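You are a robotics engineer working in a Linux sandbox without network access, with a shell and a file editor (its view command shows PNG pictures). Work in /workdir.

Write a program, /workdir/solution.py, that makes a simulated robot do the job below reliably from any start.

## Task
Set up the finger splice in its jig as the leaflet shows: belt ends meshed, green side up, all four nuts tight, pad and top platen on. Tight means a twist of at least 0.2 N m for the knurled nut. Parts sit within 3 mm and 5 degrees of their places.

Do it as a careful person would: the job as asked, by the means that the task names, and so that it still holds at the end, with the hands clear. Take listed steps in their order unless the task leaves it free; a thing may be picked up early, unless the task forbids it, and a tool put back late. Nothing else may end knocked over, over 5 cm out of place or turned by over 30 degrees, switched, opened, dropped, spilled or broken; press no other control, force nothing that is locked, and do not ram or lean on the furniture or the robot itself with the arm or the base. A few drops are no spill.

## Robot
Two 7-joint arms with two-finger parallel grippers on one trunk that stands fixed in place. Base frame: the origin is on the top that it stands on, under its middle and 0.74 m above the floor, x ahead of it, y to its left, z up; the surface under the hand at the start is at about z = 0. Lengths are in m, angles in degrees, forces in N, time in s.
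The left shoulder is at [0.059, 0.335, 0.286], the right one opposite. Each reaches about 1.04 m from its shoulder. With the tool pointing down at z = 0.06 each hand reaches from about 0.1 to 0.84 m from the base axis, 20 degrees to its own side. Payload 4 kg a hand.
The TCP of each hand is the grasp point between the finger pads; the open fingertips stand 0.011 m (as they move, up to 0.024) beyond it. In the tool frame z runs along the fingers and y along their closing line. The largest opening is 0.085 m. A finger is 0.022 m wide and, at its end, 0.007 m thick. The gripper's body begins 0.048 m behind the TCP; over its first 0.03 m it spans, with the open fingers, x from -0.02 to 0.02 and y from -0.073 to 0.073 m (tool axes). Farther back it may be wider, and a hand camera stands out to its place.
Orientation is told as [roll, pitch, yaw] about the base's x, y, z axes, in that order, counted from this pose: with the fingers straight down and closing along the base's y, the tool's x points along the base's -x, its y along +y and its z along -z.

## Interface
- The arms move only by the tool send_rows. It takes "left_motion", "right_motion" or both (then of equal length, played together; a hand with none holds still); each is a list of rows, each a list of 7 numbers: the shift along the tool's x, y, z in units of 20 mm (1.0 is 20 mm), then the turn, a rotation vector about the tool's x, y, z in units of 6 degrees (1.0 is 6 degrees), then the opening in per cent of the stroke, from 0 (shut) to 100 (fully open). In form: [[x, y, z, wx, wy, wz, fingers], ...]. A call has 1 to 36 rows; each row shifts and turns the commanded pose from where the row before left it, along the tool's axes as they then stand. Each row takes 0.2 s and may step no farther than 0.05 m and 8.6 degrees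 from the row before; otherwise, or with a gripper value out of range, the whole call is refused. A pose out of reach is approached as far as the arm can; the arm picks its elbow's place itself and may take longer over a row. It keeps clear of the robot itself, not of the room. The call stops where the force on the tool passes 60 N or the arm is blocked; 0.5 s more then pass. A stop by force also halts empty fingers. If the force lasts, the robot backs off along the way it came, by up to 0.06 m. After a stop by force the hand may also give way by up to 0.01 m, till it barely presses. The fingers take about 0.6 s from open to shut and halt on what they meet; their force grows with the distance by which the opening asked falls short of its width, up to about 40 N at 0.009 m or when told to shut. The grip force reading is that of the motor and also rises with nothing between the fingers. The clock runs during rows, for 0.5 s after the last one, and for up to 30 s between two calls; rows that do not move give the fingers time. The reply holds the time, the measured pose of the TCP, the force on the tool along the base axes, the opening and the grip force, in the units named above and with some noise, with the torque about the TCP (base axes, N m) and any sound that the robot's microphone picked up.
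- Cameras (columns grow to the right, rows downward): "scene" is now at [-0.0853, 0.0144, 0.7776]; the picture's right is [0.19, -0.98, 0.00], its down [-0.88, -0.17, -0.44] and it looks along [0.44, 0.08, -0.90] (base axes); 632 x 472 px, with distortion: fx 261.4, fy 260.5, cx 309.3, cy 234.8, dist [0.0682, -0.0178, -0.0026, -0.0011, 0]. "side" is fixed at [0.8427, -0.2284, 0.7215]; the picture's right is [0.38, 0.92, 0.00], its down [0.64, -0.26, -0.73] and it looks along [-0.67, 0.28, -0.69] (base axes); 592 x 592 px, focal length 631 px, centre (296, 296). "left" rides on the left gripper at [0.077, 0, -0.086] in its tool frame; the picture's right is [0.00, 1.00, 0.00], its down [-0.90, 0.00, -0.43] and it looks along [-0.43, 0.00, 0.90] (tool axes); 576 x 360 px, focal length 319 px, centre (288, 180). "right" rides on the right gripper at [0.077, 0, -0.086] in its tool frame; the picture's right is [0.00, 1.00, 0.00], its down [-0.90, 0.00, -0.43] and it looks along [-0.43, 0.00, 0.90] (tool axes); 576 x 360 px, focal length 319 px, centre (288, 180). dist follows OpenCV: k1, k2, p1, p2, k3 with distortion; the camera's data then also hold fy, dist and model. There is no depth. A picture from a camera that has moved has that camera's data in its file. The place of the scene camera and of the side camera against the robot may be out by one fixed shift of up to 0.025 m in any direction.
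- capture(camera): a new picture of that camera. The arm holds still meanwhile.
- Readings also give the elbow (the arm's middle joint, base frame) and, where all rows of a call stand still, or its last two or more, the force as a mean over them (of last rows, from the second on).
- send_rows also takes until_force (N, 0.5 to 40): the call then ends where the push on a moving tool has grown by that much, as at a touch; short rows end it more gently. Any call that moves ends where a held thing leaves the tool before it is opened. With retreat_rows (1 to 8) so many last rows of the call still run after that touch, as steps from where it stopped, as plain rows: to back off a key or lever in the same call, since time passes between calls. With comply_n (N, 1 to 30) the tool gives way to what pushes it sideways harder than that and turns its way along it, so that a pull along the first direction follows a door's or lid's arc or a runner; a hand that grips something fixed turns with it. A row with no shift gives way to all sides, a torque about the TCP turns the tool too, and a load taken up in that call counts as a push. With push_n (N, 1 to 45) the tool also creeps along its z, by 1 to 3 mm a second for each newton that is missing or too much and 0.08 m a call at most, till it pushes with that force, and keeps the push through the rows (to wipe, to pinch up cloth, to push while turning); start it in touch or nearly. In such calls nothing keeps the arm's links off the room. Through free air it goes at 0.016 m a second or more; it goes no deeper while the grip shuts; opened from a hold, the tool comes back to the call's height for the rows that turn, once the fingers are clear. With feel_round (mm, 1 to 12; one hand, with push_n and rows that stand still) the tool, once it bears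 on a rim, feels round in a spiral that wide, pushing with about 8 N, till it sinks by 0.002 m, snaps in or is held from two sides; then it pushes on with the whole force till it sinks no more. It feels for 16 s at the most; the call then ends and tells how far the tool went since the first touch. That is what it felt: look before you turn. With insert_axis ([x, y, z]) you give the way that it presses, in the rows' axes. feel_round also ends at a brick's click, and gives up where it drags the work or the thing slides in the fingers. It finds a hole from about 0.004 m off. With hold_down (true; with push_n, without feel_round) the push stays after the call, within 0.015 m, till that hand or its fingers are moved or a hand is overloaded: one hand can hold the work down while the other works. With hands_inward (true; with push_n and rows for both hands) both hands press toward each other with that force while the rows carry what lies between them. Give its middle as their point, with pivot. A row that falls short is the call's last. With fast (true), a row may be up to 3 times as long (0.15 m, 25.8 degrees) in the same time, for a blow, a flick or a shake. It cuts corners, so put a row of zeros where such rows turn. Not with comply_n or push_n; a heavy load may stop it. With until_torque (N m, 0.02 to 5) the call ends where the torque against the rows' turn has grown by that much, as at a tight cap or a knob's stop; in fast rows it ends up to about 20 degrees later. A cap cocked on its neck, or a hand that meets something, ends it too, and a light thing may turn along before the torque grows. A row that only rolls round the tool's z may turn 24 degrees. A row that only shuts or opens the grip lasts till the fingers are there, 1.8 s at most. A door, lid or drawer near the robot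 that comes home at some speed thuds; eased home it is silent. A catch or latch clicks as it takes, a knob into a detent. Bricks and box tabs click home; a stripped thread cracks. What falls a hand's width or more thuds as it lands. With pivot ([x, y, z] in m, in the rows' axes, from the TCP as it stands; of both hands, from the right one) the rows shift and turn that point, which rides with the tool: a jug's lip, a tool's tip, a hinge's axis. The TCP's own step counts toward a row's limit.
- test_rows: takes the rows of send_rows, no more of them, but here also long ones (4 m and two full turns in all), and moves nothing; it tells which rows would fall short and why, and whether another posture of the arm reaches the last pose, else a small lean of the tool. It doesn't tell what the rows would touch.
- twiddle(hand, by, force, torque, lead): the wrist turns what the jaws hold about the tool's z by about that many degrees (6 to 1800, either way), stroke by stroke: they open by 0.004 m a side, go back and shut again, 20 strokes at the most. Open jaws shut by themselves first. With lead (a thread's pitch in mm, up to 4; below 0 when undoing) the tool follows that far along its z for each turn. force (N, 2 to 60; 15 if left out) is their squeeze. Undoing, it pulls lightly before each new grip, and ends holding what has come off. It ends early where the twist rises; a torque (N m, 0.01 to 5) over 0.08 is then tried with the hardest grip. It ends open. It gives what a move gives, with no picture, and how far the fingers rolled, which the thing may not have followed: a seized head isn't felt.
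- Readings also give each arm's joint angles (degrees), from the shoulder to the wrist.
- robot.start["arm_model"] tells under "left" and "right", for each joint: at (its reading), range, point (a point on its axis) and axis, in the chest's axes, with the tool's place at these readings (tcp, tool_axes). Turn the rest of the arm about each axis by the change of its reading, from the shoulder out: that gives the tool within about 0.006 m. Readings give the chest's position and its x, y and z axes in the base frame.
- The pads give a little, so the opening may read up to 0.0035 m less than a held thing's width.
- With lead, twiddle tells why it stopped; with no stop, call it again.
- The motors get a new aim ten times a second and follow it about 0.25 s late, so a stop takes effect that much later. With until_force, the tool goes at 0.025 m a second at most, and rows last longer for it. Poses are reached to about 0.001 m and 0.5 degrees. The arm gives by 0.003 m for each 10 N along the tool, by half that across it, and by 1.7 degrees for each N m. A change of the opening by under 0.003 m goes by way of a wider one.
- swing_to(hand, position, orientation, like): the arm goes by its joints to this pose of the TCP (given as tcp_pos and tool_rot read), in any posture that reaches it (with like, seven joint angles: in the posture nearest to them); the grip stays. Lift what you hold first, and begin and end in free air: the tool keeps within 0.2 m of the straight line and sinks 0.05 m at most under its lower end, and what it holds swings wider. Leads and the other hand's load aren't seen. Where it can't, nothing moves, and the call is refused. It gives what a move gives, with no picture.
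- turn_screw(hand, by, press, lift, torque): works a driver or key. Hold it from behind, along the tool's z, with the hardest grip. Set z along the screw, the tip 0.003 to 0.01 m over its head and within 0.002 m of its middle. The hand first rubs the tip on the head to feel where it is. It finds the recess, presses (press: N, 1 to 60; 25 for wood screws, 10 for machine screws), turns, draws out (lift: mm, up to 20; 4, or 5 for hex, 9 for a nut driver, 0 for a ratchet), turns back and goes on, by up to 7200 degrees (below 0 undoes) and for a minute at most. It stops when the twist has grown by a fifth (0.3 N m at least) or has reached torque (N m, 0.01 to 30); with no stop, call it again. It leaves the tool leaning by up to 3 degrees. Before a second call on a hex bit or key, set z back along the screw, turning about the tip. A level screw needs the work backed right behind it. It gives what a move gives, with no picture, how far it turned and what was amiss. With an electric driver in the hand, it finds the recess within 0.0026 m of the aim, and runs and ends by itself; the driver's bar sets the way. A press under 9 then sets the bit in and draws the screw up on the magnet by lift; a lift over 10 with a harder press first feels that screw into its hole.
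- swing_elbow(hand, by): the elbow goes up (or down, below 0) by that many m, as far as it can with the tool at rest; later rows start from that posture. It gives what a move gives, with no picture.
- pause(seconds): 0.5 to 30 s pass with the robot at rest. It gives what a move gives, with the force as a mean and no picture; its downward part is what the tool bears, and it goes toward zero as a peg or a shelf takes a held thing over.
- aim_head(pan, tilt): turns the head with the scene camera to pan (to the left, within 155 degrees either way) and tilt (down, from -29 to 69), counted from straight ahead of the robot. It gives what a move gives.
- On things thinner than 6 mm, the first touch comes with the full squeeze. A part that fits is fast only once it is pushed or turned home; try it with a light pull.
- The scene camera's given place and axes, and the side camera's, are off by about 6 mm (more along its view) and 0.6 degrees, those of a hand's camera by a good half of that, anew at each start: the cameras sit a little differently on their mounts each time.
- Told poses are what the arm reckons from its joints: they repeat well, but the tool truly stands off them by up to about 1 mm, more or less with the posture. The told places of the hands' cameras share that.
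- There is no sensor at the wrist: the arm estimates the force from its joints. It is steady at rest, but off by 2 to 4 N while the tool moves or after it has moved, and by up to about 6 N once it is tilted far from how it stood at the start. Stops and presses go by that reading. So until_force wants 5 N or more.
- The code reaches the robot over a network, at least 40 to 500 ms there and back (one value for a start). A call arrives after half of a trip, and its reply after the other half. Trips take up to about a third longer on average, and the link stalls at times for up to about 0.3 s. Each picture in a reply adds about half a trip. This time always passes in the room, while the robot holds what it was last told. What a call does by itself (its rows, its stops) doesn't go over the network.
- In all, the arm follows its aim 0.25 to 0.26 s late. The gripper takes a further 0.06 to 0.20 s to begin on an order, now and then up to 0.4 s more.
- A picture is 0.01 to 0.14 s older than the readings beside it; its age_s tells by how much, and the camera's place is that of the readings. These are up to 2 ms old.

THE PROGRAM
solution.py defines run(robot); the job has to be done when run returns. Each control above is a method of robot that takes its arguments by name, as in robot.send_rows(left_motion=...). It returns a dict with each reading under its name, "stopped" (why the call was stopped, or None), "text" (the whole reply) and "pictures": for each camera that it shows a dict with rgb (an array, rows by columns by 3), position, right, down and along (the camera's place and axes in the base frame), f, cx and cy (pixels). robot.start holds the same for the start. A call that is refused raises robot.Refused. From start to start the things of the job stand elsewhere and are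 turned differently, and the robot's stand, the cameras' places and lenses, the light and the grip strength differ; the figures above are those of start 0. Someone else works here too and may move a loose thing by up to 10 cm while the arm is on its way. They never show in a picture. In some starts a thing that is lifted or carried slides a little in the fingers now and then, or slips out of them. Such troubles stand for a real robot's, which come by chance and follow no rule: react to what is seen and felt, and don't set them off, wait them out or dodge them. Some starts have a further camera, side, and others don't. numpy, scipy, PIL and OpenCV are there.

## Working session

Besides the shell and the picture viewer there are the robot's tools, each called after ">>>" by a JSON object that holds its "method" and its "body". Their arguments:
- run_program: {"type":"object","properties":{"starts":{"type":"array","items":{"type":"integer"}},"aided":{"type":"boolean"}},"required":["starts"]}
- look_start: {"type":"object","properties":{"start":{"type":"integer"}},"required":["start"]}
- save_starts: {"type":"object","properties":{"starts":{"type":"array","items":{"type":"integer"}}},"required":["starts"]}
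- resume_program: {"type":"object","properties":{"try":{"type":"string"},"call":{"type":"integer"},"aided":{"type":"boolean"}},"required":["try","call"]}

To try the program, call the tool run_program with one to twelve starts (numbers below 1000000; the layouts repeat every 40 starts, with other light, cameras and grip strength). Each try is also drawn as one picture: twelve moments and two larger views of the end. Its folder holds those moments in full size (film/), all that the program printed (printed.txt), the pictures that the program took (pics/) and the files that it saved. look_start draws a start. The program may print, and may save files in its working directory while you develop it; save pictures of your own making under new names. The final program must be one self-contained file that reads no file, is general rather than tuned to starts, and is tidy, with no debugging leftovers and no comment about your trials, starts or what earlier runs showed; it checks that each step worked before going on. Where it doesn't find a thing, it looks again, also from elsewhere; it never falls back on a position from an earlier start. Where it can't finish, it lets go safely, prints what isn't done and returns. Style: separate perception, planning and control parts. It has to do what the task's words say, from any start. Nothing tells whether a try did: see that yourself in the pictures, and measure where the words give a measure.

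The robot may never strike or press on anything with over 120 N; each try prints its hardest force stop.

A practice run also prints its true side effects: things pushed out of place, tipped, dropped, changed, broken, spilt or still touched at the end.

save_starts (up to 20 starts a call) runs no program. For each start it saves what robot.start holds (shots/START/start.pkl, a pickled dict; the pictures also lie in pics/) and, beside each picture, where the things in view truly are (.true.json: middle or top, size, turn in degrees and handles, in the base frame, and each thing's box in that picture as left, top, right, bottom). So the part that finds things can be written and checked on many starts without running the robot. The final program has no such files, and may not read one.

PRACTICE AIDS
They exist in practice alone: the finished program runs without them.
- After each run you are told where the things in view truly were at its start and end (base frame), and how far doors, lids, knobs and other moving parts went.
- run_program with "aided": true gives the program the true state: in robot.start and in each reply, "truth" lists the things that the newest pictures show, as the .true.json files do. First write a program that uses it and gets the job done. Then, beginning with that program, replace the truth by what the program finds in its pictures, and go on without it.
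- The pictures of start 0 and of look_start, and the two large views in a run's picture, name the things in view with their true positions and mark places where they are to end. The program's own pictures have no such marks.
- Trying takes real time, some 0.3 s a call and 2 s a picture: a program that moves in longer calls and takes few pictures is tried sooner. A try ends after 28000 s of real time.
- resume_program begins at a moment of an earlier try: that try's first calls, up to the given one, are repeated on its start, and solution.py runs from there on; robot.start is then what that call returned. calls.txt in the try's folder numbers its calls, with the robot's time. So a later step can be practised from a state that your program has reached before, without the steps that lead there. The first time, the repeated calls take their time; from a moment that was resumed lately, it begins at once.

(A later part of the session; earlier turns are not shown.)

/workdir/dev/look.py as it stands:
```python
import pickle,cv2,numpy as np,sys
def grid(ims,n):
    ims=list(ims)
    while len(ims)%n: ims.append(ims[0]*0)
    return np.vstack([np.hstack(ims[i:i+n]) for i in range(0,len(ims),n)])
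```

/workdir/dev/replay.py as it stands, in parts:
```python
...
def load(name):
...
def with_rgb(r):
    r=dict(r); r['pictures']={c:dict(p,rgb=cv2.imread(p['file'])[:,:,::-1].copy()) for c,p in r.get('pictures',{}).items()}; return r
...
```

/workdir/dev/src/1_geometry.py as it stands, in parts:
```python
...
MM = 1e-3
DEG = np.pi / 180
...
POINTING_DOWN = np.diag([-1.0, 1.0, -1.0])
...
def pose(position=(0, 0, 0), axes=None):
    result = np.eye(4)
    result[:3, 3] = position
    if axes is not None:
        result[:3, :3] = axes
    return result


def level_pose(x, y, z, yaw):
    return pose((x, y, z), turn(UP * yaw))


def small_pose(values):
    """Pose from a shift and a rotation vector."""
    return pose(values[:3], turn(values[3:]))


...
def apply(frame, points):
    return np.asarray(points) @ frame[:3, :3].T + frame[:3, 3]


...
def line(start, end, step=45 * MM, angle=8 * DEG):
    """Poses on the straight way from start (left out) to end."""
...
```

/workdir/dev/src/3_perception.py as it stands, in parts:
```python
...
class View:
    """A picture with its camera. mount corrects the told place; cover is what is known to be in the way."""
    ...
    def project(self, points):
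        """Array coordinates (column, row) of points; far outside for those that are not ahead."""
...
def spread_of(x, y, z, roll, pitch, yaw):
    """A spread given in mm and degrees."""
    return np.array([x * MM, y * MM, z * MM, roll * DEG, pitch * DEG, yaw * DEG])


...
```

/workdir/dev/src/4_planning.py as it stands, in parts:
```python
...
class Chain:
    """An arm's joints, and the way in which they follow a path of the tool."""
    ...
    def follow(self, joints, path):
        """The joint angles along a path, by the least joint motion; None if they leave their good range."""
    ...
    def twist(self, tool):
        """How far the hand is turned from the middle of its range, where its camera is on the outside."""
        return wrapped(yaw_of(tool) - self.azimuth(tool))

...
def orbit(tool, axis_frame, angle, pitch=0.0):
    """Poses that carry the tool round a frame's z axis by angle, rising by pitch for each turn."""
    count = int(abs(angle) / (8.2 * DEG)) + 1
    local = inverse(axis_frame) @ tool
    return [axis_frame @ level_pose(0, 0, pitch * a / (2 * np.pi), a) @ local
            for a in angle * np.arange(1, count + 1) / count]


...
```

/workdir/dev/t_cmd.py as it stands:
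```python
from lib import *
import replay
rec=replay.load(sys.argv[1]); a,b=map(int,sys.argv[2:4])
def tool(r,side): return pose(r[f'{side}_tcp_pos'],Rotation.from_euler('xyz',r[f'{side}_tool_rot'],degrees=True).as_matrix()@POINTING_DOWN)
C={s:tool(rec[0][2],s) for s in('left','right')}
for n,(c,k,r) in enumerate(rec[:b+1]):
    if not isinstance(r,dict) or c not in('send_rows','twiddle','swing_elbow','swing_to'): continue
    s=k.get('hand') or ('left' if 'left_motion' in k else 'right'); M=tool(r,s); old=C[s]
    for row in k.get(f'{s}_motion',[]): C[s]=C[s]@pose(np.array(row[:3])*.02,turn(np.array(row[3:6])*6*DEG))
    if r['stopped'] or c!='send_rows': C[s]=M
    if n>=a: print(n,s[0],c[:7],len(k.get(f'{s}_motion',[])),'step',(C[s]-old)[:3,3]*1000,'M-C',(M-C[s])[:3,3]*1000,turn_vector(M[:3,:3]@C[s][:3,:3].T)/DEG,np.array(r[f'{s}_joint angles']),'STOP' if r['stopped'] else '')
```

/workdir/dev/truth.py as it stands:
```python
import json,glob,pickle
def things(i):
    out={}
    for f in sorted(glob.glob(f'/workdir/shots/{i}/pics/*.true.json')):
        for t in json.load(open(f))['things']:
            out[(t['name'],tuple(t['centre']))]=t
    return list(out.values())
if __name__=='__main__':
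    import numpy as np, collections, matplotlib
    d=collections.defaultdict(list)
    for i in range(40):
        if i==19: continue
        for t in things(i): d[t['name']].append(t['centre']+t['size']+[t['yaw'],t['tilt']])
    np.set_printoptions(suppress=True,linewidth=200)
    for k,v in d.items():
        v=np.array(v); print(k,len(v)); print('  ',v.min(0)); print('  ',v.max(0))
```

```bash
cd /workdir/runs; ls -l --time-style=full-iso 011_start*/printed.txt 011_start*/solution.py 011_start*/pics/000_left.png| cut -c30-; sed -n 1100,1281p 011_start0/printed.txt | grep -v -E "fit_jig|fit_held = \[ ?-?0\.[0-3 ] +-?0\.[0-3 ]" | cut -c1-190
```

```text
42 1970-01-01 00:00:00.000000000 +0000 011_start0/pics/000_left.png
54 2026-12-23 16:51:10.995453541 +0000 011_start0/printed.txt
57 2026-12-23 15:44:04.607593576 +0000 011_start0/solution.py
63 1970-01-01 00:00:00.000000000 +0000 011_start1/pics/000_left.png
15 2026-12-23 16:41:31.591479561 +0000 011_start1/printed.txt
57 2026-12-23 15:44:05.154635404 +0000 011_start1/solution.py
2073  2006  fill ===== nut real 3266
2074  2006   plan_now = left seat [ 351.4 -252.9   -0.     0.    -0.     0. ] lean 0 play 0.007 at [ 0.  0. 29.] legs 1 [ 67.  36.   4.  98.  -3.  45. -62.]
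2076  2008   note = 0.17 [('nut', 416, -67, 0, 14), ('nut', 351, -252, 0), ('pad', 338, -331, 11), ('top p', 383, -166, 0)]
2077  2008   plan_now = left seat [ 351.  -252.4   -0.     0.    -0.    -0. ] lean 0 play 0.007 at [ 0.  0. 29.] legs 1 [ 62.  58.  -3.  52.   3.  71. -34.]
2082  2017   feel = False [ 0.5 -0.8 -0.7]
2083  2017   best_fit = [-0.3  0.7 -0.  -0.  -0.   0. ] 0.95 42
2088  2022   shut = True 0.0257
2089  2024   feel = False [-0.2  0.7 -0.3]
2091  2025   fit_held = [ 0.8  1.2  0.  -0.   0.1 -0. ] 0.89 32
2098  2037   feel = False [-0.1 -0.1 -0.2]
2110  2046   fit_held = [0. 0. 0. 0. 0. 0.] 0.86 31
2114  2050   fit_held = [-0. -0.  0.  0.  0.  0.] 0.89 32
2118  2055   feel = True [-0.5  0.6  2.3]
2120  2064   feel = True [ 0.  0. -6.]
2120  2064   start_nut = True [0.1 1.5 2.4]
2122  2066  best_fit = [ 0.1 -0.   1.8  0.   0.   0. ] 0.73 32
2122  2066  nut_on = 3.81
2126  2130    > twiddle ['fingers rolled: 820.0', 'strokes: 6']
2126  2130  twiddle = None 1044 [234.4  57.5  65.2]
2127  2130  best_fit = [ 0.   0.  -0.5 -0.  -0.   0. ] 0.89 39
2127  2130  nut_on = 1.53
2131  2163    > twiddle ['fingers rolled: 262.0', 'strokes: 3']
2131  2163  twiddle = None 262 [235.3  58.2  64.5]
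2132  2163  best_fit = [ 0.1 -0.  -1.1  0.   0.   0. ] 0.7 31
2132  2163  nut_on = 0.94
2136  2167  fill ===== nut real 3424
2137  2170     > swing_elbow ['left hand out of reach, approached as far as the arm can: row 1']
2138  2170   plan_now = left seat [387.  177.9   0.    0.   -0.   -0. ] lean 0 play 0.007 at [ 0.  0. 29.] legs 1 [ 53.  22.  -6. 126.   4.  32. 121.]
2140  2175   note = 0.17 [('nut', 341, 399, 0, 15), ('nut', 387, 178, 0)]
2141  2175   plan_now = left seat [387.8 178.2  -0.    0.   -0.   -0. ] lean 0 play 0.007 at [ 0.  0. 29.] legs 1 [ 52.  28.  37. 121. -27.  39.  33.]
2146  2183   feel = False [0.7 0.5 0.3]
2147  2183   best_fit = [ 0.  0.  0.  0.  0. -0.] 0.0 0
Trying again: the nut is not between the fingers.
2149  2188   feel = False [-0.5 -0.1  0.3]
2150  2188   note = 0.2 [('nut', 416, -67, 0, 14), ('nut', 341, 399, 0, 15), ('nut', 362, 99, 0)]
2151  2189     > swing_elbow ['left hand out of reach, approached as far as the arm can: row 1']
2152  2189   plan_now = left seat [362.7  99.3  -0.   -0.   -0.    0. ] lean 0 play 0.007 at [ 0.  0. 29.] legs 1 [ 47.  27.  30. 120. -21.  38.  28.]
2154  2191   note = 0.17 [('nut', 416, -67, 0, 14), ('nut', 362, 99, 0)]
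2155  2191   plan_now = left seat [362.7  99.1  -0.    0.    0.    0. ] lean 0 play 0.007 at [ 0.  0. 29.] legs 1 [ 58.  29.  29. 117. -21.  40.  14.]
2158  2197   feel = False [-0.2  0.  -0.4]
2159  2197   best_fit = [ 0.2  0.5 -0.  -0.  -0.   0. ] 0.95 42
2164  2203   shut = True 0.0252
Trying again: the nut slipped out of the left hand.
2167  2209   feel = False [ 0.3 -0.1 -0.7]
2168  2209   note = 0.2 [('nut', 416, -67, 0, 14), ('nut', 362, 97, 0)]
2169  2210     > swing_elbow ['left hand out of reach, approached as far as the arm can: row 1']
2170  2210   plan_now = left seat [362.1  97.5   0.    0.    0.   -0. ] lean 0 play 0.007 at [ 0.  0. 29.] legs 1 [ 49.  28.  17. 116. -13.  38.   6.]
2172  2212   note = 0.17 [('nut', 416, -67, 0, 14), ('nut', 362, 97, 0)]
2173  2212   plan_now = left seat [362.6  97.7  -0.   -0.   -0.    0. ] lean 0 play 0.007 at [ 0.  0. 29.] legs 1 [ 44.  27.   8. 116.  -6.  37.  28.]
2178  2220   feel = False [-0.1  0.6  0.6]
2179  2220   best_fit = [-0.2  0.4  0.  -0.  -0.   0. ] 0.91 40
2184  2226   shut = True 0.0257
2185  2227   feel = False [-0.6  0.2  0.3]
2187  2228   fit_held = [ 0.6  2.4  0.1 -0.1 -0.1  0. ] 1.0 38
2194  2240   feel = False [-1.   0.7  0.3]
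2206  2251   feel = True [-0.4 -0.2  4.9]
2206  2251   start_nut = False [-0.4 -0.2  5.9]
2228  2269   feel = True [-0.5 -0.   4.7]
2230  2279   feel = True [ 0.  0. -6.]
2230  2279   start_nut = True [-0.9 -0.7  3.1]
2232  2280  best_fit = [0.  0.  1.8 0.  0.  0. ] 0.89 39
2232  2280  nut_on = 3.76
2236  2345    > twiddle ['fingers rolled: 820.0', 'strokes: 6']
2236  2345  twiddle = None 1800 [305.2  58.4  66.3]
2237  2345  best_fit = [-0.  -0.  -0.3  0.  -0.  -0. ] 0.86 38
2237  2345  nut_on = 1.68
2241  2388    > twiddle ['fingers rolled: 320.0', 'strokes: 4', 'stopped: the twist at the wrist rose to the torque asked for']
2241  2388  twiddle = 0.34 1800 [304.6  58.2  65.4]
2242  2388  best_fit = [ 0.  -0.1 -1.6  0.  -0.  -0. ] 0.84 37
2242  2388  nut_on = 0.45
2246  2396  best_fit = [ 0.  -0.  -1.3 -0.   0.  -0. ] 0.86 38
2246  2396  nut_on = 0.71
2250  2402  feel = False [-0.1  0.7 -0.2]
2251  2402  best_fit = [ 0.  -0.  -1.2 -0.   0.  -0. ] 0.91 40
2251  2402  nut_on = 0.79
2255  2420    > twiddle ['fingers rolled: 98.0', 'strokes: 3', 'stopped: the twist at the wrist rose to the torque asked for']
2255  2420  twiddle = 0.34 1800 [235.4  58.   65.3]
2256  2420  best_fit = [ 0.  -0.1 -1.5  0.   0.   0. ] 0.91 40
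2256  2420  nut_on = 0.46
2260  2423  best_fit = [ 0.  -0.  -1.5  0.   0.   0. ] 0.75 33
2260  2423  nut_on = 0.49
2264  2428  feel = False [-0.5 -0.4 -0.3]
2265  2428  best_fit = [ 0.  -0.  -1.7 -0.   0.  -0. ] 0.8 35
2265  2428  nut_on = 0.33
2269  2443    > twiddle ['fingers rolled: 2.0', 'strokes: 2', 'stopped: the twist at the wrist rose to the torque asked for']
2269  2443  twiddle = 0.34 1800 [305.1  58.   64.8]
2270  2443  best_fit = [ 0.   0.  -1.6 -0.   0.  -0. ] 0.77 34
2270  2443  nut_on = 0.38
2271  2444  fill ===== nut real 3751
2272  2444   plan_now = left seat [ 98.6 -92.8   0.    0.    0.    0. ] lean 0 play 0.007 at [ 0.  0. 29.] legs 1 [ 38.  26. -13. 118.   9.  36. -17.]
2274  2446   note = 0.17 []
2275  2446   plan_now = left seat [416.9 -67.2   0.    0.    0.    0. ] lean 0 play 0.007 at [ 0.  0. 29.] legs 1 [ 73.  33. -17. 107.  14.  42. -37.]
2277  2450   note = 0.17 [('top p', 383, -166, 0), ('nut', 411, -67, 0)]
2278  2450   plan_now = left seat [411.3 -67.6  -0.   -0.    0.   -0. ] lean 0 play 0.007 at [ 0.  0. 29.] legs 1 [ 27.  48. -37.  84.  31.  59.  64.]
2280  2452   note = 0.17 [('top p', 383, -166, 0), ('nut', 411, -67, 0)]
2281  2452   plan_now = left seat [411.5 -67.5  -0.    0.    0.    0. ] lean 0 play 0.007 at [ 0.  0. 29.] legs 1 [ 34.  45. -25.  85.  22.  55.  25.]
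2286  2460   feel = False [-0.1  0.4 -0.6]
2287  2460   best_fit = [ 0. -0. -0. -0. -0.  0.] 0.95 42
2292  2466   shut = True 0.0257
2293  2467   feel = False [-0.3 -0.4  0.8]
2295  2468   fit_held = [ 1.5  1.5  0.  -0.1  0.  -0. ] 0.95 36
2302  2481   feel = False [ 0.3 -0.1 -0.2]
2322  2499   feel = True [-0.8 -0.   2.8]
2324  2508   feel = True [ 0.1  0.  -6. ]
2324  2508   start_nut = True [-1.7 -0.3  3. ]
2326  2510  best_fit = [-0.   0.   1.7  0.  -0.  -0. ] 0.77 34
2326  2510  nut_on = 3.73
2329  2573    > twiddle ['fingers rolled: 810.0', 'strokes: 6']
2329  2573  twiddle = None 1044 [234.8 -97.5  66.4]
2330  2573  best_fit = [ 0.   0.  -0.3 -0.  -0.   0. ] 0.86 38
2330  2573  nut_on = 1.66
2334  2607    > twiddle ['fingers rolled: 308.0', 'strokes: 3']
2334  2607  twiddle = None 308 [235.1 -97.9  66.1]
2335  2607  best_fit = [-0.   0.  -1.4 -0.  -0.   0. ] 0.86 38
2335  2607  nut_on = 0.63
2339  2611  fill ===== nut real 3960
2340  2613     > swing_elbow ['left hand out of reach, approached as far as the arm can: row 1']
2341  2613   plan_now = left seat [342.  399.7   0.    0.    0.    0. ] lean 0 play 0.007 at [ 0.  0. 29.] legs 1 [ 55.  37. -20. 100.  16.  46. 149.]
2343  2621   note = 0.17 [('nut', 333, 394, 0)]
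2344  2621   plan_now = left seat [333.9 394.6  -0.    0.    0.    0. ] lean 0 play 0.007 at [ 0.  0. 29.] legs 1 [ 26.  25.  54. 133. -36.  37.  25.]
2347  2627   feel = False [0.2 0.2 0.3]
2348  2627   best_fit = [-0.2  0.2  0.   0.  -0.  -0. ] 0.91 40
2353  2632   shut = True 0.0252
2354  2634   feel = False [ 0.  -0.5 -0.5]
2356  2635   fit_held = [-0.2  1.9 -0.   0.  -0.5 -0. ] 0.95 36
Trying again: the wrist has no room to start the nut.
2358  2640   feel = False [ 0.7 -0.7 -0.1]
2361  2644   fit_held = [ 0.4  0.   0.   0.  -0.4 -0. ] 0.97 35
2366  2654  feel = False [-0.8  0.  -0.1]
2367  2655    > swing_elbow ['left hand out of reach, approached as far as the arm can: row 1']
2369  2660  swing_to_parked left [ 70. -38.  98.  80.  38.  93. -32.]
Stopped, as the nut slipped out of the left hand. Not done: nut not in place, pad not in place, top platen not in place, nut not tight.
2370  2667  END real 4024 cpu 130
```

```bash
cd /workdir/dev; python3 t_calls.py 011_start0 2353 2370 | cut -c1-220; python3 t_calls.py 011_start0 2163 2166 | cut -c1-220;  python3 t_calls.py 011_start0 50 53 | cut -c1-220; python3 t_cmd.py 011_start0 2352 2369 | cut -c1-20,90-; grep -E "=====|Trying|DEV|sits" ../runs/011_start1/printed.txt | cut -c1-100 | head -20;  grep -E "lower =" ../runs/011_start1/printed.txt | head -20
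```

```text
{'left': array([ 77.2,  -1.3, -86.7]), 'right': array([ 77.2,   0.3, -86.1])}
2353 send  2632.2 [ 333.7  395.    29.5    0.    -0.1 -150. ] rows 2 asked [0. 0. 0. 0. 0. 0.] err [0. 0. 0.] F [1.8 0.2 0.2] w 0.0252  
2354 send  2633.6 [ 333.7  394.5   41.     0.     0.  -150. ] rows 4 asked [ 0.  0. 12.  0.  0.  0.] err [ 0.  -0.5 -0.5] F [ 1.1 -1.   1. ] w 0.0252 18 
2355 send  2634.8 [ 333.2  394.2   99.1   -0.1    0.  -150. ] rows 3 asked [-0.01  0.25 58.27  0.    0.    0.  ] err [-0.49 -0.55 -0.17] F [1.3 1.  0.5] w 0.0252  
2356   look       [ 333.45  391.5    98.95    0.04    0.19 -150.04]
2357 send  2638.8 [ 303.8  -96.2   98.5   -0.2   -0.5 -179.4] rows 16 asked [ -28.   -490.82    0.33   -0.3    -0.66  -29.32] err [-1.64  3.12 -0.77] F [ 2.7 -0.7 -1. ] w 0.0252  
2358 send  2639.9 [ 304.5  -96.9   99.9   -0.1   -0.5 -179.4] rows 2 asked [0.  0.  1.5 0.  0.  0. ] err [ 0.7 -0.7 -0.1] F [ 0.7  0.7 -0.6] w 0.0252 20 
2360 send  2643.5 [ 271.3 -231.    98.9   -0.2   -0.7  150.4] rows 4 asked [ -33.46 -134.33   -0.63   -0.16    0.03  330.04] err [ 0.26  0.23 -0.37] F [ 0.6 -0.2 -0.4] w 0.0252  
2361   look       [ 269.6  -233.31   98.8    -0.25   -0.44  150.46]
2362 send  2644.7 [ 272.3 -228.2   99.5   -0.7   -1.   151. ] rows 2 asked [ 1.35  2.2   0.44 -0.2  -0.41  0.18] err [1.35 2.91 0.26] F [1.3 1.6 0.3] w 0.0252  
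2363 send  2645.7 [ 270.5 -231.5   99.3   -0.7   -1.   150.5] rows 2 asked [-1.35 -2.91 -0.26  0.25  0.15 -0.36] err [-0.45 -0.39  0.06] F [2.7 1.  0.3] w 0.0252  
2364 send  2649.3 [ 271.2 -231.5   40.    -0.4   -0.7  150.5] rows 15 asked [  0.45   0.39 -65.06   0.25   0.15   0.14] err [ 0.25 -0.39  5.76] F [1.5 0.8 1.6] w 0.0 10 stopped in row 15 (left hand):
2365 send  2650.3 [ 271.4 -231.6   40.4   -0.3   -0.7  150.5] rows 2 asked [0. 0. 0. 0. 0. 0.] err [ 0.2 -0.1  0.4] F [ 1.3 -0.3  1.9] w 0.0101  
2366 send  2653.5 [ 270.6 -231.6   99.9   -0.3   -0.7  150.5] rows 13 asked [-0.   0.  59.6  0.   0.   0. ] err [-0.8 -0.  -0.1] F [ 2.6  0.4 -0.5] w 0.0101 20 
2367 swin  2654.9 [ 270.7 -231.7  100.3   -0.3   -0.7  150.5]  F [2.4 1.2 0.8] w 0.0101  
2369 send  2660.5 [ 250.2  738.5  328.4    0.3   -0.4 -114.9] rows 24 asked [ -20.46  969.53  229.7     0.3     0.7  -265.5 ] err [-0.04  0.67 -1.6 ] F [ 1.2 -0.4  1.7] w 0.0101  
{'left': array([ 77.2,  -1.3, -86.7]), 'right': array([ 77.2,   0.3, -86.1])}
2163 send  2201.8 [362.5  98.9  28.8   0.2  -0.2 150. ] rows 2 asked [0. 0. 0. 0. 0. 0.] err [ 0.  -0.1  0.2] F [0.8 0.5 2.7] w 0.0252  
2164 send  2202.8 [362.5  98.9  28.8   0.2  -0.2 150. ] rows 2 asked [0. 0. 0. 0. 0. 0.] err [0. 0. 0.] F [0.7 0.6 2.4] w 0.0252  
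2165 send  2204.1 [363.1  99.2  41.4   0.2  -0.2 150. ] rows 4 asked [ 0.  0. 12.  0.  0.  0.] err [0.6 0.3 0.6] F [ 1.3 -1.4  0.1] w 0.0 18 
2166 send  2205.5 [363.1  99.3  41.3   0.2  -0.2 150. ] rows 2 asked [0. 0. 0. 0. 0. 0.] err [ 0.   0.1 -0.1] F [ 0.5 -1.4 -0.3] w 0.0101  
{'left': array([ 77.2,  -1.3, -86.7]), 'right': array([ 77.2,   0.3, -86.1])}
50 send    87.9 [ 136.6   38.2   21.9   -0.3    0.3 -126. ] rows 2 asked [0. 0. 0. 0. 0. 0.] err [0.8 0.6 0.3] F [ 1.  -1.3  1.8] w 0.0559  
51 send    88.9 [ 136.7   38.3   21.9   -0.3    0.3 -126. ] rows 2 asked [0. 0. 0. 0. 0. 0.] err [0.1 0.1 0. ] F [ 1.6 -3.   2.8] w 0.0559  
52 send    90.9 [ 136.4   38.8   34.2   -0.1    0.1 -126. ] rows 4 asked [ 0.  0. 12.  0.  0.  0.] err [-0.3  0.5  0.3] F [ 0.8 -0.5  0.1] w 0.0 18 stopped in row 4 (right hand):
53 send    92.1 [ 136.6   39.1   34.4   -0.1    0.2 -126. ] rows 2 asked [0. 0. 0. 0. 0. 0.] err [0.2 0.3 0.2] F [ 0.8 -1.2  0.2] w 0.0101  
2352 l send_ro 2 ste5.8 138.  -57.6  23.1  43.3] 
2353 l send_ro 2 ste5.8 138.  -57.6  23.1  43.3] 
2354 l send_ro 4 ste5.5  32.9  39.2 137.7 -53.5  25.3  39.6] 
2355 l send_ro 3 ste8.7  24.9  55.2 134.8 -35.9  36.   24.3] 
2357 l send_ro 16 st03] [ 87.   44.1  45.   95.  -36.3  56.9 -29.9] 
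2358 l send_ro 2 ste  44.   45.   94.9 -36.2  57.1 -29.9] 
2360 l send_ro 4 ste6] [ 86.1  53.8  36.6  68.1 -31.3  68.3 -19.8] 
2362 l send_ro 2 ste  53.9  36.8  67.8 -31.2  69.1 -20.3] 
2363 l send_ro 2 ste6.1  54.2  36.6  67.2 -31.1  69.3 -20.3] 
2364 l send_ro 15 st2  70.3 -33.9  62.2 -18.1] STOP
2365 l send_ro 2 ste5.2  70.4 -33.9  62.2 -18.1] 
2366 l send_ro 13 st86.   53.7  36.2  67.8 -30.9  68.5 -20.2] 
2367 l swing_e 0 ste7.4 -18.2  65.2 -28. ] 
2369 l send_ro 24 st [ 69.9 -38.5  98.3  80.   37.7  92.9 -32.3] 
 34    61  fill ===== lower platen real 85
 74   121   sits = True
 74   121  fill ===== belt end real 172
121   171   sits = True
121   171  fill ===== belt end real 255
Trying again: there is no way to carry the belt end.
Trying again: the belt end did not go into its place.
Trying again: the fingers did not hold the belt end.
Trying again: there is no way to carry the belt end.
Trying again: the belt end did not go into its place.
625   670   sits = False
DEV: does not lie true
625   670  fill ===== clamp bar real 1118
Trying again: the clamp bar did not go into its place.
Trying again: the clamp bar did not go into its place.
Trying again: the clamp bar did not go into its place.
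Trying again: the clamp bar did not go into its place.
Trying again: the clamp bar did not go into its place.
Trying again: the clamp bar did not go into its place.
Trying again: the clamp bar did not go into its place.
 71   118   lower = True [ 0.1  0.1 -0.2]
118   168   lower = True [-1.4 -0.3  1.5]
199   262   lower = False [0.7 0.5 6.6]
221   280   lower = False [0.9 0.1 6.9]
243   298   lower = False [0.4 0.2 3.5]
265   316   lower = False [0.4 0.4 6.6]
287   334   lower = False [0.6 0.2 6.2]
309   352   lower = False [1.2 0.7 7.2]
410   475   lower = False [-0.2  0.1  3.7]
432   493   lower = False [ 0.3 -0.5  6.8]
454   511   lower = False [ 0.4 -1.2  3.4]
476   529   lower = False [0.2 0.3 6.9]
498   548   lower = False [0.3 0.9 4.7]
520   566   lower = False [ 0.7 -0.3  4.6]
577   629   lower = False [-1.1 -1.   2.1]
599   648   lower = False [-0.6 -0.3  2.5]
622   667   lower = True [-0.4 -0.3  1.6]
667   712   lower = False [ 0.1 -0.  15.6]
689   730   lower = False [ 0.4 -0.1 15.6]
711   748   lower = False [ 0.2 -0.5 15.5]
```

View /workdir/runs/011_start0/film.png

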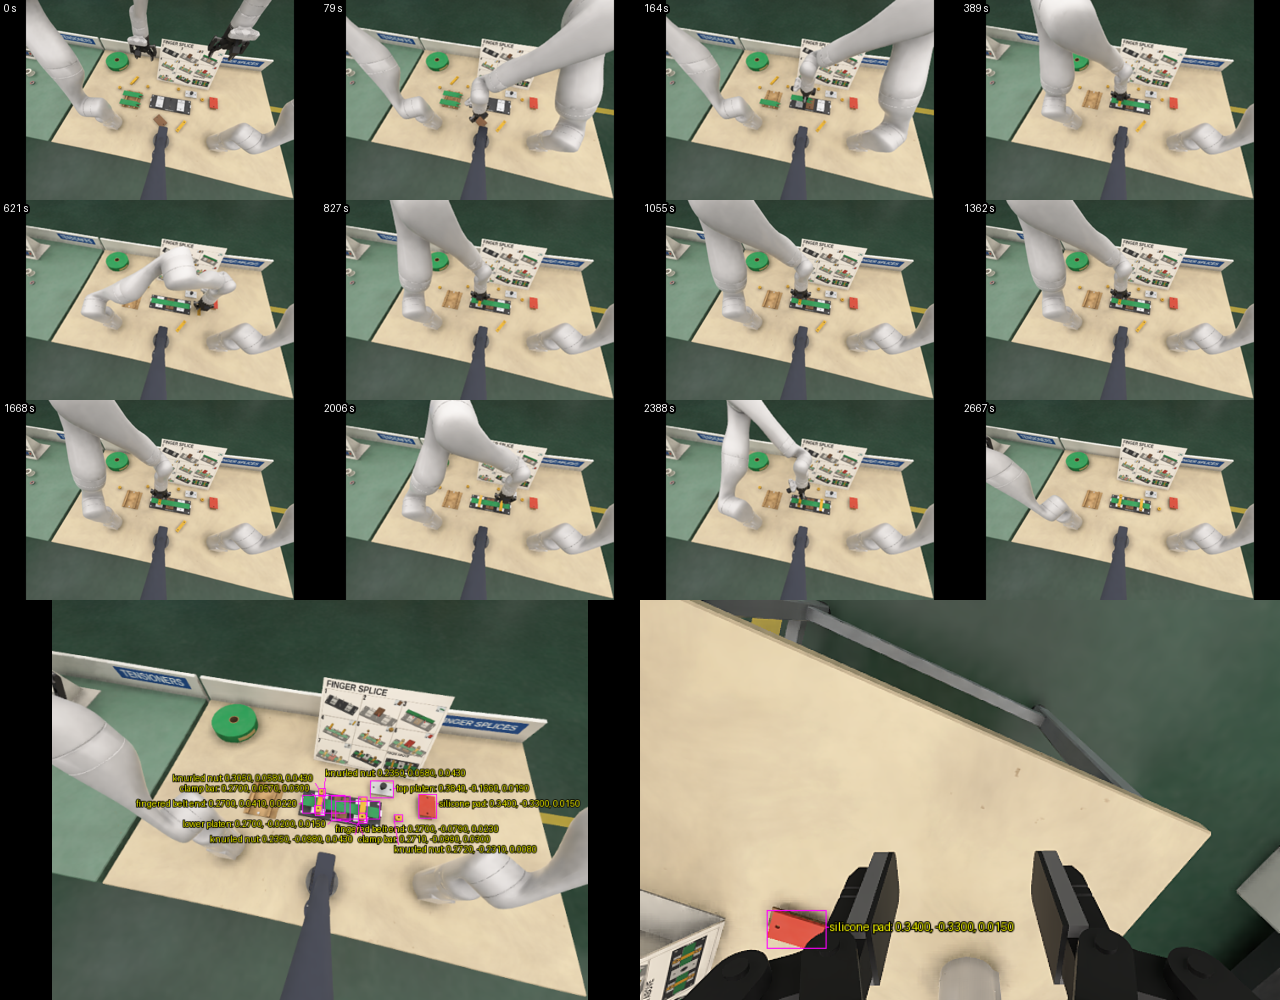

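```bash
cd /workdir/runs; sed -n 12,230p 011_start1/printed.txt | grep -v -E "fit_jig|fit_held = \[ ?-?0\.[0-9 ] +-?0\.[0-9 ]" | cut -c1-210 | sed -n 1,90p; echo; cat 011_start*/printed.txt | grep fit_held | awk -F'[][]' '{split($2,a," "); if (a[1]^2+a[3]^2>4 || a[5]^2>4) print}' | cut -c1-100
```

```text
 34    61  note = 0.6 [('lower', 183, -330, 0, 11), ('belt ', 345, 217, 14, 11), ('belt ', 271, 217, 14, 11), ('clamp', 354, -463, 0, 12), ('clamp', 459, -8, 0, 12), ('nut', 281, -267, 0, 11), ('nut', 228, -108
 34    61  get_bearings = shift [13.6 12.3  0. ] leaflet [ 545.8 -102.4    0.     0.     0.    -6. ]
 34    61  fill ===== lower platen real 85
 37    72   plan_now = left seat [ 183.2 -330.4    0.     0.     0.    62. ] lean 10 play 0.007 at [ 1.  0. 24.] legs 1 [-26.  26.  63.  80. -23.  87.  22.]
 40    81   note = 0.17 [('clamp', 354, -463, 0, 12), ('pad', 388, -380, 12, 12), ('lower', 181, -332, 0), ('nut', 281, -269, 0)]
 41    81   plan_now = left seat [ 181.6 -332.2    0.     0.     0.    62.3] lean 10 play 0.007 at [ 1.  0. 24.] legs 1 [ 79.  55.   7.  60. -14.  59.  49.]
 46    91   feel = False [-0.8 -0.4  0.2]
 47    91   best_fit = [ 0.5 -0.4  0.1  0.  -0.1 -0. ] 1.0 132
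 52    96   shut = True 0.0559
 53    97   feel = False [ 0.1  0.1 -0.3]
 55    99   fit_held = [ 1.1 -0.2 -0.1 -0.1 -0.6 -0.3] 0.97 107
 59   104   feel = False [-0.1  0.7 -0.5]
 71   118   feel = False [0.1 0.1 2.3]
 71   118   lower = True [ 0.1  0.1 -0.2]
 74   121   best_fit = [-0.7  0.1 -0.   0.  -0.1 -0.4] 1.0 88
 74   121   sits = True
 74   121  fill ===== belt end real 172
 75   121   plan_now = left seat [345.5 217.5  14.    0.    0.  -90. ] lean 0 play 0.007 at [22.  0. 23.] legs 1 [ 44.  42. -12.  90.  -0.  55. 127.]
 77   124   note = 0.17 [('nut', 463, 86, 0, 12), ('nut', 181, 129, 0, 10), ('belt ', 342, 220, 14), ('belt ', 267, 211, 14)]
 78   124   plan_now = left seat [342.6 220.3  14.    0.    0.  -90.2] lean 0 play 0.007 at [22.  0. 23.] legs 1 [ 39.  22.  18. 128. -13.  31.  79.]
 83   135   feel = False [-0.  -0.1  0.8]
 84   135   best_fit = [ 0.   0.6  0.1 -0.  -0.  -0.1] 0.92 108
 89   140   shut = True 0.0403
 90   142   feel = False [-0.1 -0.4  0.1]
 92   143   fit_held = [-1.4 -0.   0.5  0.   0.6  0.3] 0.9 80
 98   151   feel = False [-0.  -0.5 -1.2]
118   168   feel = True [-1.4 -0.3  4. ]
118   168   lower = True [-1.4 -0.3  1.5]
121   171   best_fit = [ 0.2  0.2  0.2 -0.   0.3 -0.1] 0.93 134
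121   171   sits = True
121   171  fill ===== belt end real 255
122   172     > swing_elbow ['left hand out of reach, approached as far as the arm can: row 1']
123   172   plan_now = left seat [267.9 211.7  14.   -0.    0.   89.8] lean 0 play 0.007 at [-62.   0.  23.] legs 1 [ 65.  34.  16. 104. -13.  43.  49.]
125   173   note = 0.17 [('nut', 463, 86, 0, 12), ('belt ', 268, 220, 14), ('nut', 177, 132, 0)]
126   173   plan_now = left seat [268.6 220.6  14.    0.    0.  -90.2] lean 0 play 0.007 at [22.  0. 23.] legs 1 [ 54.  19.  16. 136. -12.  27.  63.]
128   181   note = 0.17 [('nut', 463, 86, 0, 12), ('nut', 177, 132, 0), ('belt ', 269, 220, 14)]
129   181   plan_now = left seat [269.1 220.2  14.    0.   -0.  -90.3] lean 0 play 0.007 at [22.  0. 23.] legs 1 [ 84.  28.  70. 142. -47.  38. -66.]
134   189   feel = False [-1.   1.6 -0.2]
135   189   best_fit = [ 0.1  0.1  0.1  0.  -0.   0.1] 0.98 119
140   195   shut = True 0.0403
141   197   feel = False [ 0.7  0.2 -0.7]
Trying again: there is no way to carry the belt end.
144   199   feel = False [-1.5 -2.1  0.2]
150   212   feel = False [-0.4  0.5 -1.3]
151   213   feel = True [ 0.1 -0.1  3.9]
154   216   note = 0.2 [('nut', 228, -108, 0, 10), ('belt ', 200, 18, 0), ('nut', 179, 132, 0)]
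155   218     > swing_elbow ['left hand out of reach, approached as far as the arm can: row 1']
156   218   plan_now = left seat [200.6  18.1  -0.    0.    0.   90. ] lean 0 play 0.007 at [22.  0. 23.] legs 1 [ 76.  23.  15. 128. -11.  31.  38.]
158   220   note = 0.17 [('nut', 228, -108, 0, 10), ('belt ', 200, 18, 0), ('nut', 179, 132, 0)]
159   220   plan_now = left seat [200.6  18.2   0.    0.    0.   90. ] lean 0 play 0.007 at [22.  0. 23.] legs 1 [ 76.  23.  15. 127. -11.  31.  38.]
164   229   feel = False [-0.6 -0.4 -0.7]
165   229   best_fit = [ 0.6 -0.2  0.1  0.  -0.  -0. ] 0.98 118
170   235   shut = True 0.04
171   236   feel = False [-0.1  0.3 -0.9]
179   244   feel = False [0.5 0.5 0.1]
199   262   feel = True [0.7 0.5 9.1]
199   262   lower = False [0.7 0.5 6.6]
221   280   feel = True [0.9 0.1 9.4]
221   280   lower = False [0.9 0.1 6.9]
243   298   feel = True [0.4 0.2 6. ]
243   298   lower = False [0.4 0.2 3.5]
265   316   feel = True [0.4 0.4 9.1]
265   316   lower = False [0.4 0.4 6.6]
275   323   fit_held = [ 0. -0. -0.  0.  0. -0.] 0.92 88
287   334   feel = True [0.6 0.2 8.7]
287   334   lower = False [0.6 0.2 6.2]
309   352   feel = True [1.2 0.7 9.7]
309   352   lower = False [1.2 0.7 7.2]
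Trying again: the belt end did not go into its place.
311   356   feel = False [-0.5  0.4  0.4]
317   364   feel = False [ 0.3  0.4 -0.5]
318   365   feel = True [ 0.2 -1.   4. ]
321   368   note = 0.2 [('top p', 441, -259, 0, 12), ('belt ', 200, -222, 0), ('nut', 281, -269, 0), ('nut', 228, -107, 0)]
322   368   plan_now = left seat [ 200.2 -222.7   -0.     0.     0.    89.7] lean 0 play 0.007 at [22.  0. 23.] legs 1 [82. 46. 12. 78. -9. 59. 21.]
324   371   note = 0.17 [('belt ', 200, -222, 0), ('nut', 281, -269, 0), ('nut', 228, -107, 0)]
325   371   plan_now = left seat [ 200.5 -222.5   -0.     0.     0.    89.7] lean 0 play 0.007 at [22.  0. 23.] legs 1 [82. 44. 11. 82. -9. 55. 22.]
330   381   feel = False [ 0.4 -0.7  0.2]
331   381   best_fit = [ 0.5 -0.2  0.1  0.  -0.  -0. ] 0.98 119
336   387   shut = False 0.0
Trying again: the fingers did not hold the belt end.
338   392   feel = False [ 1.3  1.6 -4.1]
339   392   note = 0.2 [('top p', 441, -259, 0, 12), ('nut', 228, -107, 0), ('belt ', 193, -223, 0), ('nut', 281, -269, 0)]
340   392   plan_now = left seat [ 193.6 -223.1   -0.     0.     0.    91.3] lean 0 play 0.007 at [22.  0. 23.] legs 1 [ 82.  44.  11.  82. -10.  55.  22.]
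342   396   note = 0.17 [('belt ', 193, -222, 0), ('nut', 281, -269, 0), ('nut', 228, -107, 0)]
343   396   plan_now = left seat [ 193.7 -222.6   -0.     0.     0.    91.3] lean 0 play 0.007 at [22.  0. 23.] legs 1 [ 82.  44.  11.  83. -10.  54.  21.]
346   403   feel = False [ 0.2 -0.1 -0.8]
347   403   best_fit = [ 0.4 -0.2  0.1  0.  -0.  -0.1] 0.98 119
352   408   shut = True 0.04
353   410   feel = False [ 0.   0.  -0.7]
Trying again: there is no way to carry the belt end.

456   512   fit_held = [-0.1 -0.1  0.8 -0.1  2.2  0. ] 0.97 93
583   633   fit_held = [-2.5  0.1  1.2 -0.1  0.6 -0.3] 0.9 44
587   636   fit_held = [ 2.3 -0.2 -0.4 -0.1 -2.5  0.5] 0.89 42
591   639   fit_held = [-1.7  0.4  1.9 -0.1  0.9 -0.2] 0.85 41
595   642   fit_held = [ 2.1 -0.5 -1.4 -0.1 -1.7  0.1] 1.0 47
601   648   fit_held = [-1.6  0.1  2.2 -0.   2.  -0.7] 0.85 39
605   652   fit_held = [ 2.6 -0.2 -0.6 -0.1 -2.7  0.5] 0.96 44
609   655   fit_held = [-2.4  0.4  1.6 -0.1  0.6 -0. ] 0.86 38
641   689   fit_held = [-2.2  0.2 -0.4 -0.   0.6 -0.4] 1.0 83
808   836   fit_held = [-3.5  0.2 -0.3  0.1  0.6 -0.2] 1.0 82
972   981   fit_held = [-3.4  0.2  0.3  0.1  0.7 -0.2] 1.0 82
1138  1127   fit_held = [-3.   0.2  0.1  0.   0.6 -0.4] 1.0 84
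1302  1273   fit_held = [-3.8  0.2 -0.2  0.1  0.4 -0.1] 1.0 82
1469  1420   fit_held = [-3.8  0.2 -0.5  0.   0.7 -0. ] 1.0 82
1632  1562   fit_held = [-3.2  0.2 -0.3  0.   0.5 -0.2] 1.0 84
1797  1707   fit_held = [-3.5  0.2 -0.2  0.   0.6 -0.2] 1.0 82
1960  1848   fit_held = [-3.1  0.2 -0.1  0.   0.5 -0.1] 1.0 84
2123  1991   fit_held = [-3.9  0.2 -0.   0.   0.5 -0.3] 1.0 83
```

```bash
cd /workdir/dev; python3 t_calls.py 011_start1 329 338 | cut -c1-220; python3 t_calls.py 011_start1 347 354 | cut -c1-220; python3 t_cmd.py 011_start1 139 144 | cut -c1-20,88-; python3 - <<'E'
import sys; sys.path.insert(0,'/workdir/dev')
import replay,numpy as np
rec=replay.load('011_start1')
for n in (335,336): print([l for l in rec[n][2]['text'].split('\n') if not l.startswith(('right','chest','head'))])
print(rec[0][2]['arm_model']['left']['range'])
E
```

```text
{'left': array([ 75.25,  -0.05, -87.07]), 'right': array([ 77.  ,  -0.55, -86.37])}
329 send   377.7 [ 200.8 -201.    92.5   -0.3    0.    89.6] rows 2 asked [ 0.19 -0.87 -0.43 -0.2  -0.01  0.15] err [ 0.21 -0.53 -0.67] F [-1.2  1.2  1.6] w 0.0541  
330 send   381.3 [ 201.  -201.2   25.4    0.2    0.    90.1] rows 15 asked [ -0.21   0.53 -67.33   0.3   -0.01   0.15] err [ 0.41 -0.73  0.23] F [ 0.5 -0.8  1. ] w 0.0541 9 
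331   look       [ 202.42 -202.89   25.36    0.21   -0.17   90.16]
332 send   382.4 [ 198.5 -198.6   23.2   -0.3    0.1   89.6] rows 2 asked [-1.65  2.91 -2.1  -0.2   0.16 -0.46] err [-2.27  1.38 -0.06] F [ 0.4 -0.4  1.1] w 0.0541  
333 send   383.4 [ 201.2 -199.3   22.8    0.2    0.    89.7] rows 2 asked [ 2.27 -1.38  0.06  0.31 -0.11  0.1 ] err [ 0.43  0.68 -0.46] F [-0.1 -1.1  0.2] w 0.0541  
334 send   384.3 [ 201.  -200.5   24.3    0.2    0.    89.6] rows 2 asked [-0.43 -0.68  0.46 -0.19 -0.01 -0.  ] err [ 0.23 -0.52  1.04] F [-0.7 -1.1  0.7] w 0.0541  
335 send   386.1 [ 200.1 -201.7   28.3   -0.2    0.2   89.6] rows 2 asked [0. 0. 0. 0. 0. 0.] err [-0.9 -1.2  4. ] F [0.3 0.6 7.2] w 0.0  
336 send   387.1 [ 200.1 -201.7   28.3   -0.2    0.2   89.6] rows 2 asked [0. 0. 0. 0. 0. 0.] err [0. 0. 0.] F [0.2 0.5 7.2] w 0.0  
337 send   388.6 [ 200.1 -201.8   28.7   -0.2    0.    89.7] rows 2 asked [0. 0. 0. 0. 0. 0.] err [ 0.  -0.1  0.4] F [ 0.3 -0.8  0.6] w 0.0099  
338 send   392.4 [ 201.4 -200.2   95.9   -0.2    0.    89.7] rows 16 asked [ 0.   0.  71.3  0.   0.   0. ] err [ 1.3  1.6 -4.1] F [-1.2  1.5  0.2] w 0.0099 20 
{'left': array([ 75.25,  -0.05, -87.07]), 'right': array([ 77.  ,  -0.55, -86.37])}
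347   look       [ 195.03 -202.75   24.73    0.14   -0.08   91.07]
348 send   404.2 [ 191.8 -198.6   23.4   -0.4    0.2   91.5] rows 2 asked [-1.63  2.52 -1.47 -0.14  0.07  0.11] err [-1.6   1.62  0.14] F [-1.  -0.5  0. ] w 0.0541  
349 send   405.1 [ 193.7 -199.7   23.4    0.2    0.1   91. ] rows 2 asked [ 1.6  -1.62 -0.14  0.41 -0.21 -0.32] err [0.3  0.52 0.14] F [0.  0.8 0.6] w 0.0541  
350 send   406.1 [ 193.7 -200.6   23.4    0.1    0.1   91. ] rows 2 asked [-0.3  -0.52 -0.14 -0.19 -0.11  0.18] err [ 0.3  -0.38  0.14] F [1.  0.3 0. ] w 0.0541  
351 send   407.5 [ 193.3 -200.6   23.7    0.    -0.3   91. ] rows 2 asked [0. 0. 0. 0. 0. 0.] err [-0.4  0.   0.3] F [-1.9 -0.4 -0.3] w 0.04  
352 send   408.4 [ 193.4 -200.7   23.7    0.    -0.3   91. ] rows 2 asked [0. 0. 0. 0. 0. 0.] err [ 0.1 -0.1  0. ] F [-1.9 -0.9 -0.8] w 0.04  
353 send   409.8 [ 193.4 -200.7   35.     0.    -0.3   91. ] rows 4 asked [ 0.  0. 12.  0.  0.  0.] err [ 0.  -0.  -0.7] F [-1.3  1.6 -0.1] w 0.04 18 
354 send   411.1 [ 193.3 -199.8   93.3    0.     0.    91.5] rows 3 asked [-0.    0.48 58.17  0.01  0.29  0.18] err [-0.1   0.42  0.13] F [-0.8 -0.7 -1.3] w 0.04  
139 l send_ro 2 step5  52.8 144.1 -68.8  30.4 -46.9] 
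140 l send_ro 2 step5  52.8 144.1 -68.8  30.4 -46.9] 
141 l send_ro 4 step72.1  34.6  55.8 143.6 -63.3  31.6 -51.6] 
142 l send_ro 3 step83.5  28.5  69.7 141.  -46.2  38.1 -66.4] 
144 l send_ro 3 step85.6  27.6  72.  140.4 -43.9  39.3 -69. ] 
['t: 386.1', 'left_tcp_pos: [0.2001, -0.2017, 0.0283]', 'left_tool_rot: [-0.2, 0.2, 89.6]', 'left_wrist_force: [0.3, 0.6, 7.2]', 'left_mean force: [0.23, 0.35, 5.22]', 'left_moment: [0.27, 0.11, -0.04]', 'left_width: 0.0', 'left_grip_force: 19.0', 'left_joint angles: [81.4, 50.2, 10.9, 84.2, -11.4, 46.5, 23.9]', 'left_elbow: [0.114, 0.0101, 0.5539]', "left joints allow a turn about the tool's z of: [200.0, -180.0]"]
['t: 387.1', 'left_tcp_pos: [0.2001, -0.2017, 0.0283]', 'left_tool_rot: [-0.2, 0.2, 89.6]', 'left_wrist_force: [0.2, 0.5, 7.2]', 'left_mean force: [0.33, 0.46, 7.13]', 'left_moment: [0.28, 0.09, -0.05]', 'left_width: 0.0', 'left_grip_force: 19.1', 'left_joint angles: [81.4, 50.2, 10.9, 84.2, -11.4, 46.5, 23.9]', 'left_elbow: [0.114, 0.0101, 0.5539]', "left joints allow a turn about the tool's z of: [200.0, -180.0]"]
[[-175.0, 175.0], [-126.0, 126.0], [-175.0, 175.0], [2.0, 145.0], [-175.0, 175.0], [-117.0, 117.0], [-175.0, 175.0]]
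```

```bash
cd /workdir/dev; cat > t_wind.py <<'E'
from lib import *
import replay
rec=replay.load('011_start0'); s0=rec[0][2]
chain=Chain(s0['arm_model']['left'],pose(s0['chest position'],np.transpose(s0['chest axes'])))
def tool(r,side='left'): return pose(r[f'{side}_tcp_pos'],Rotation.from_euler('xyz',r[f'{side}_tool_rot'],degrees=True).as_matrix()@POINTING_DOWN)
r=rec[2357][2]; T=tool(r); q=np.radians(r['left_joint angles']); stud=level_pose(*T[:2,3],0,0)
print(chain.twist(T)/DEG,[l for l in r['text'].split('\n') if 'allow' in l])
for tw in (160,130,100,60):
    back=orbit(T,stud,tw*DEG-chain.twist(T)); path=back+orbit(back[-1],stud,-285*DEG)
    for n in range(len(path),0,-1):
        tr=chain.follow(q,path[:n])
        if tr: print(tw,n,len(path),tr[min(len(back),n)-1]/DEG,tr[-1]/DEG); break
for n in range(2092,2122):
    c,k,r=rec[n]
    if c=='send_rows' and len(k['left_motion'])>12: print(n,len(k['left_motion']),r['left_joint angles'],round(chain.twist(tool(r))/DEG),[l[-16:] for l in r['text'].split('\n') if 'left joints allow' in l])
for n in (2335,2339,2340,2366,2367): print(n,rec[n][0],rec[n][2].get('left_joint angles'),rec[n][2].get('left_elbow'))
E
python3 t_wind.py; ls ../runs/011_start0/pics | sed -n 30,50p; python3 - <<'E'
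import sys; sys.path.insert(0,'/workdir/dev')
import replay,cv2,numpy as np
rec=replay.load('011_start0')
cv2.imwrite('/tmp/a.png',np.hstack([cv2.imread(rec[n][2]['pictures']['right']['file']) for n in (94,129)]))
E
```

```text
60.62190364265689 ["left joints allow a turn about the tool's z of: [290.0, -170.0]"]
160 48 48 [  97.08   53.68   67.26   96.32  -53.85   67.95 -115.46] [ 57.87  37.67  -3.72  94.74   3.5   47.25 121.85]
130 44 44 [ 94.59  50.44  61.06  95.96 -49.16  64.28 -88.92] [ 52.3   38.35 -12.22  94.59  10.3   47.62 146.16]
100 39 40 [ 91.6   47.48  54.37  95.53 -43.9   60.9  -63.02] [ 48.34  39.21 -18.4   94.39  15.28  48.36 163.9 ]
60 30 36 [ 86.92  44.07  44.82  94.98 -36.16  56.89 -29.35] [ 48.38  39.2  -18.34  94.39  15.24  48.35 163.22]
2093 17 [82.0, 23.4, 31.6, 127.1, -21.6, 34.1, -137.2] 160 [': [360.0, -70.0]']
2119 36 [20.3, 38.6, -51.8, 126.9, 51.5, 38.8, 73.8] -126 [' [120.0, -360.0]']
2335 capture None None
2339 send_rows [35.1, 48.2, -55.5, 99.1, 46.4, 58.4, 123.8] [0.3191, 0.158, 0.57]
2340 swing_elbow [55.0, 36.6, -19.7, 99.7, 16.3, 46.3, 149.2] [0.2078, 0.13, 0.625]
2366 send_rows [86.0, 53.7, 36.2, 67.8, -30.9, 68.5, -20.2] [0.0899, -0.01, 0.5321]
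2367 swing_elbow [79.3, 51.3, 21.2, 67.4, -18.2, 65.2, -28.0] [0.127, 0.0071, 0.547]
057_right.png
068_right.json
068_right.png
073_right.json
073_right.png
081_right.json
081_right.png
091_right.json
091_right.png
093_right.json
093_right.png
1000_left.json
1000_left.png
1004_left.json
1004_left.png
1008_left.json
1008_left.png
1012_left.json
1012_left.png
1016_left.json
1016_left.png
```

View /tmp/a.png

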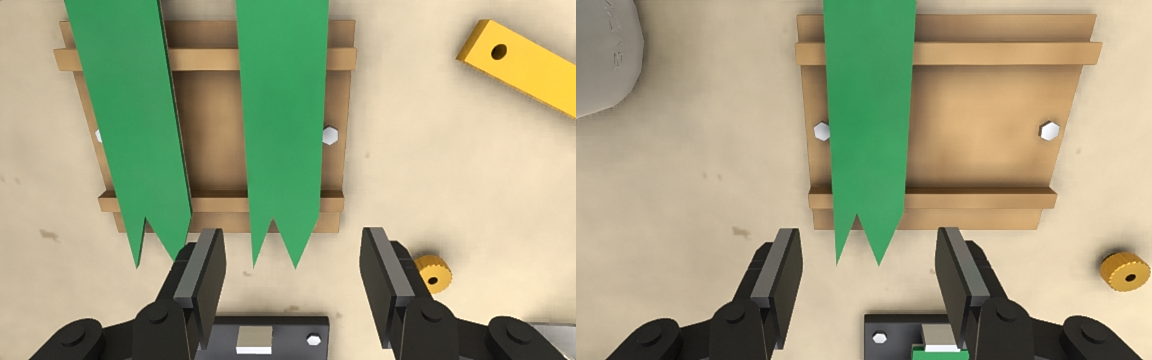

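```bash
cd /workdir/dev; cat > t_rail.py <<'E'
from lib import *
import replay
out=[]
for name,n,side,mount,belt in (('011_start0',129,'right',(-1.6,-3.2,1.1,-.1,-.16,-.06),(217.5,270.4,-89.4)),('011_start1',128,'left',None,(269.1,220.2,-90.3))):
    rec=replay.load(name); p=replay.with_rgb(rec[n][2])['pictures'][side]
    if mount is None:
        l=[l for l in open(f'../runs/{name}/printed.txt') if 'measure_camera = left' in l][0]; v=[float(x) for x in re.findall(r'-?\d+\.\d*',l.split('left')[1])[:6]]; mount=v
    view=View(p,None,small_pose(spread_of(*mount)))
    B=level_pose(belt[0]*MM,belt[1]*MM,.014,belt[2]*DEG)
    x,y=np.meshgrid(np.arange(-100,100,.25),np.arange(-45,45,.25)); px=view.project(apply(B,np.dstack([x,y,0*x])*MM)).astype(np.float32)
    im=cv2.remap(view.rgb[:,:,::-1],px,None,cv2.INTER_LINEAR)
    for t in range(-90,100,10): cv2.line(im,(int((t+100)*4),0),(int((t+100)*4),14),(0,0,255),1); cv2.putText(im,str(t),(int((t+100)*4)-8,28),0,.35,(0,0,255))
    out.append(im)
cv2.imwrite('/tmp/a.png',np.vstack(out))
E
python3 t_rail.py
```

```text
(no output)
```

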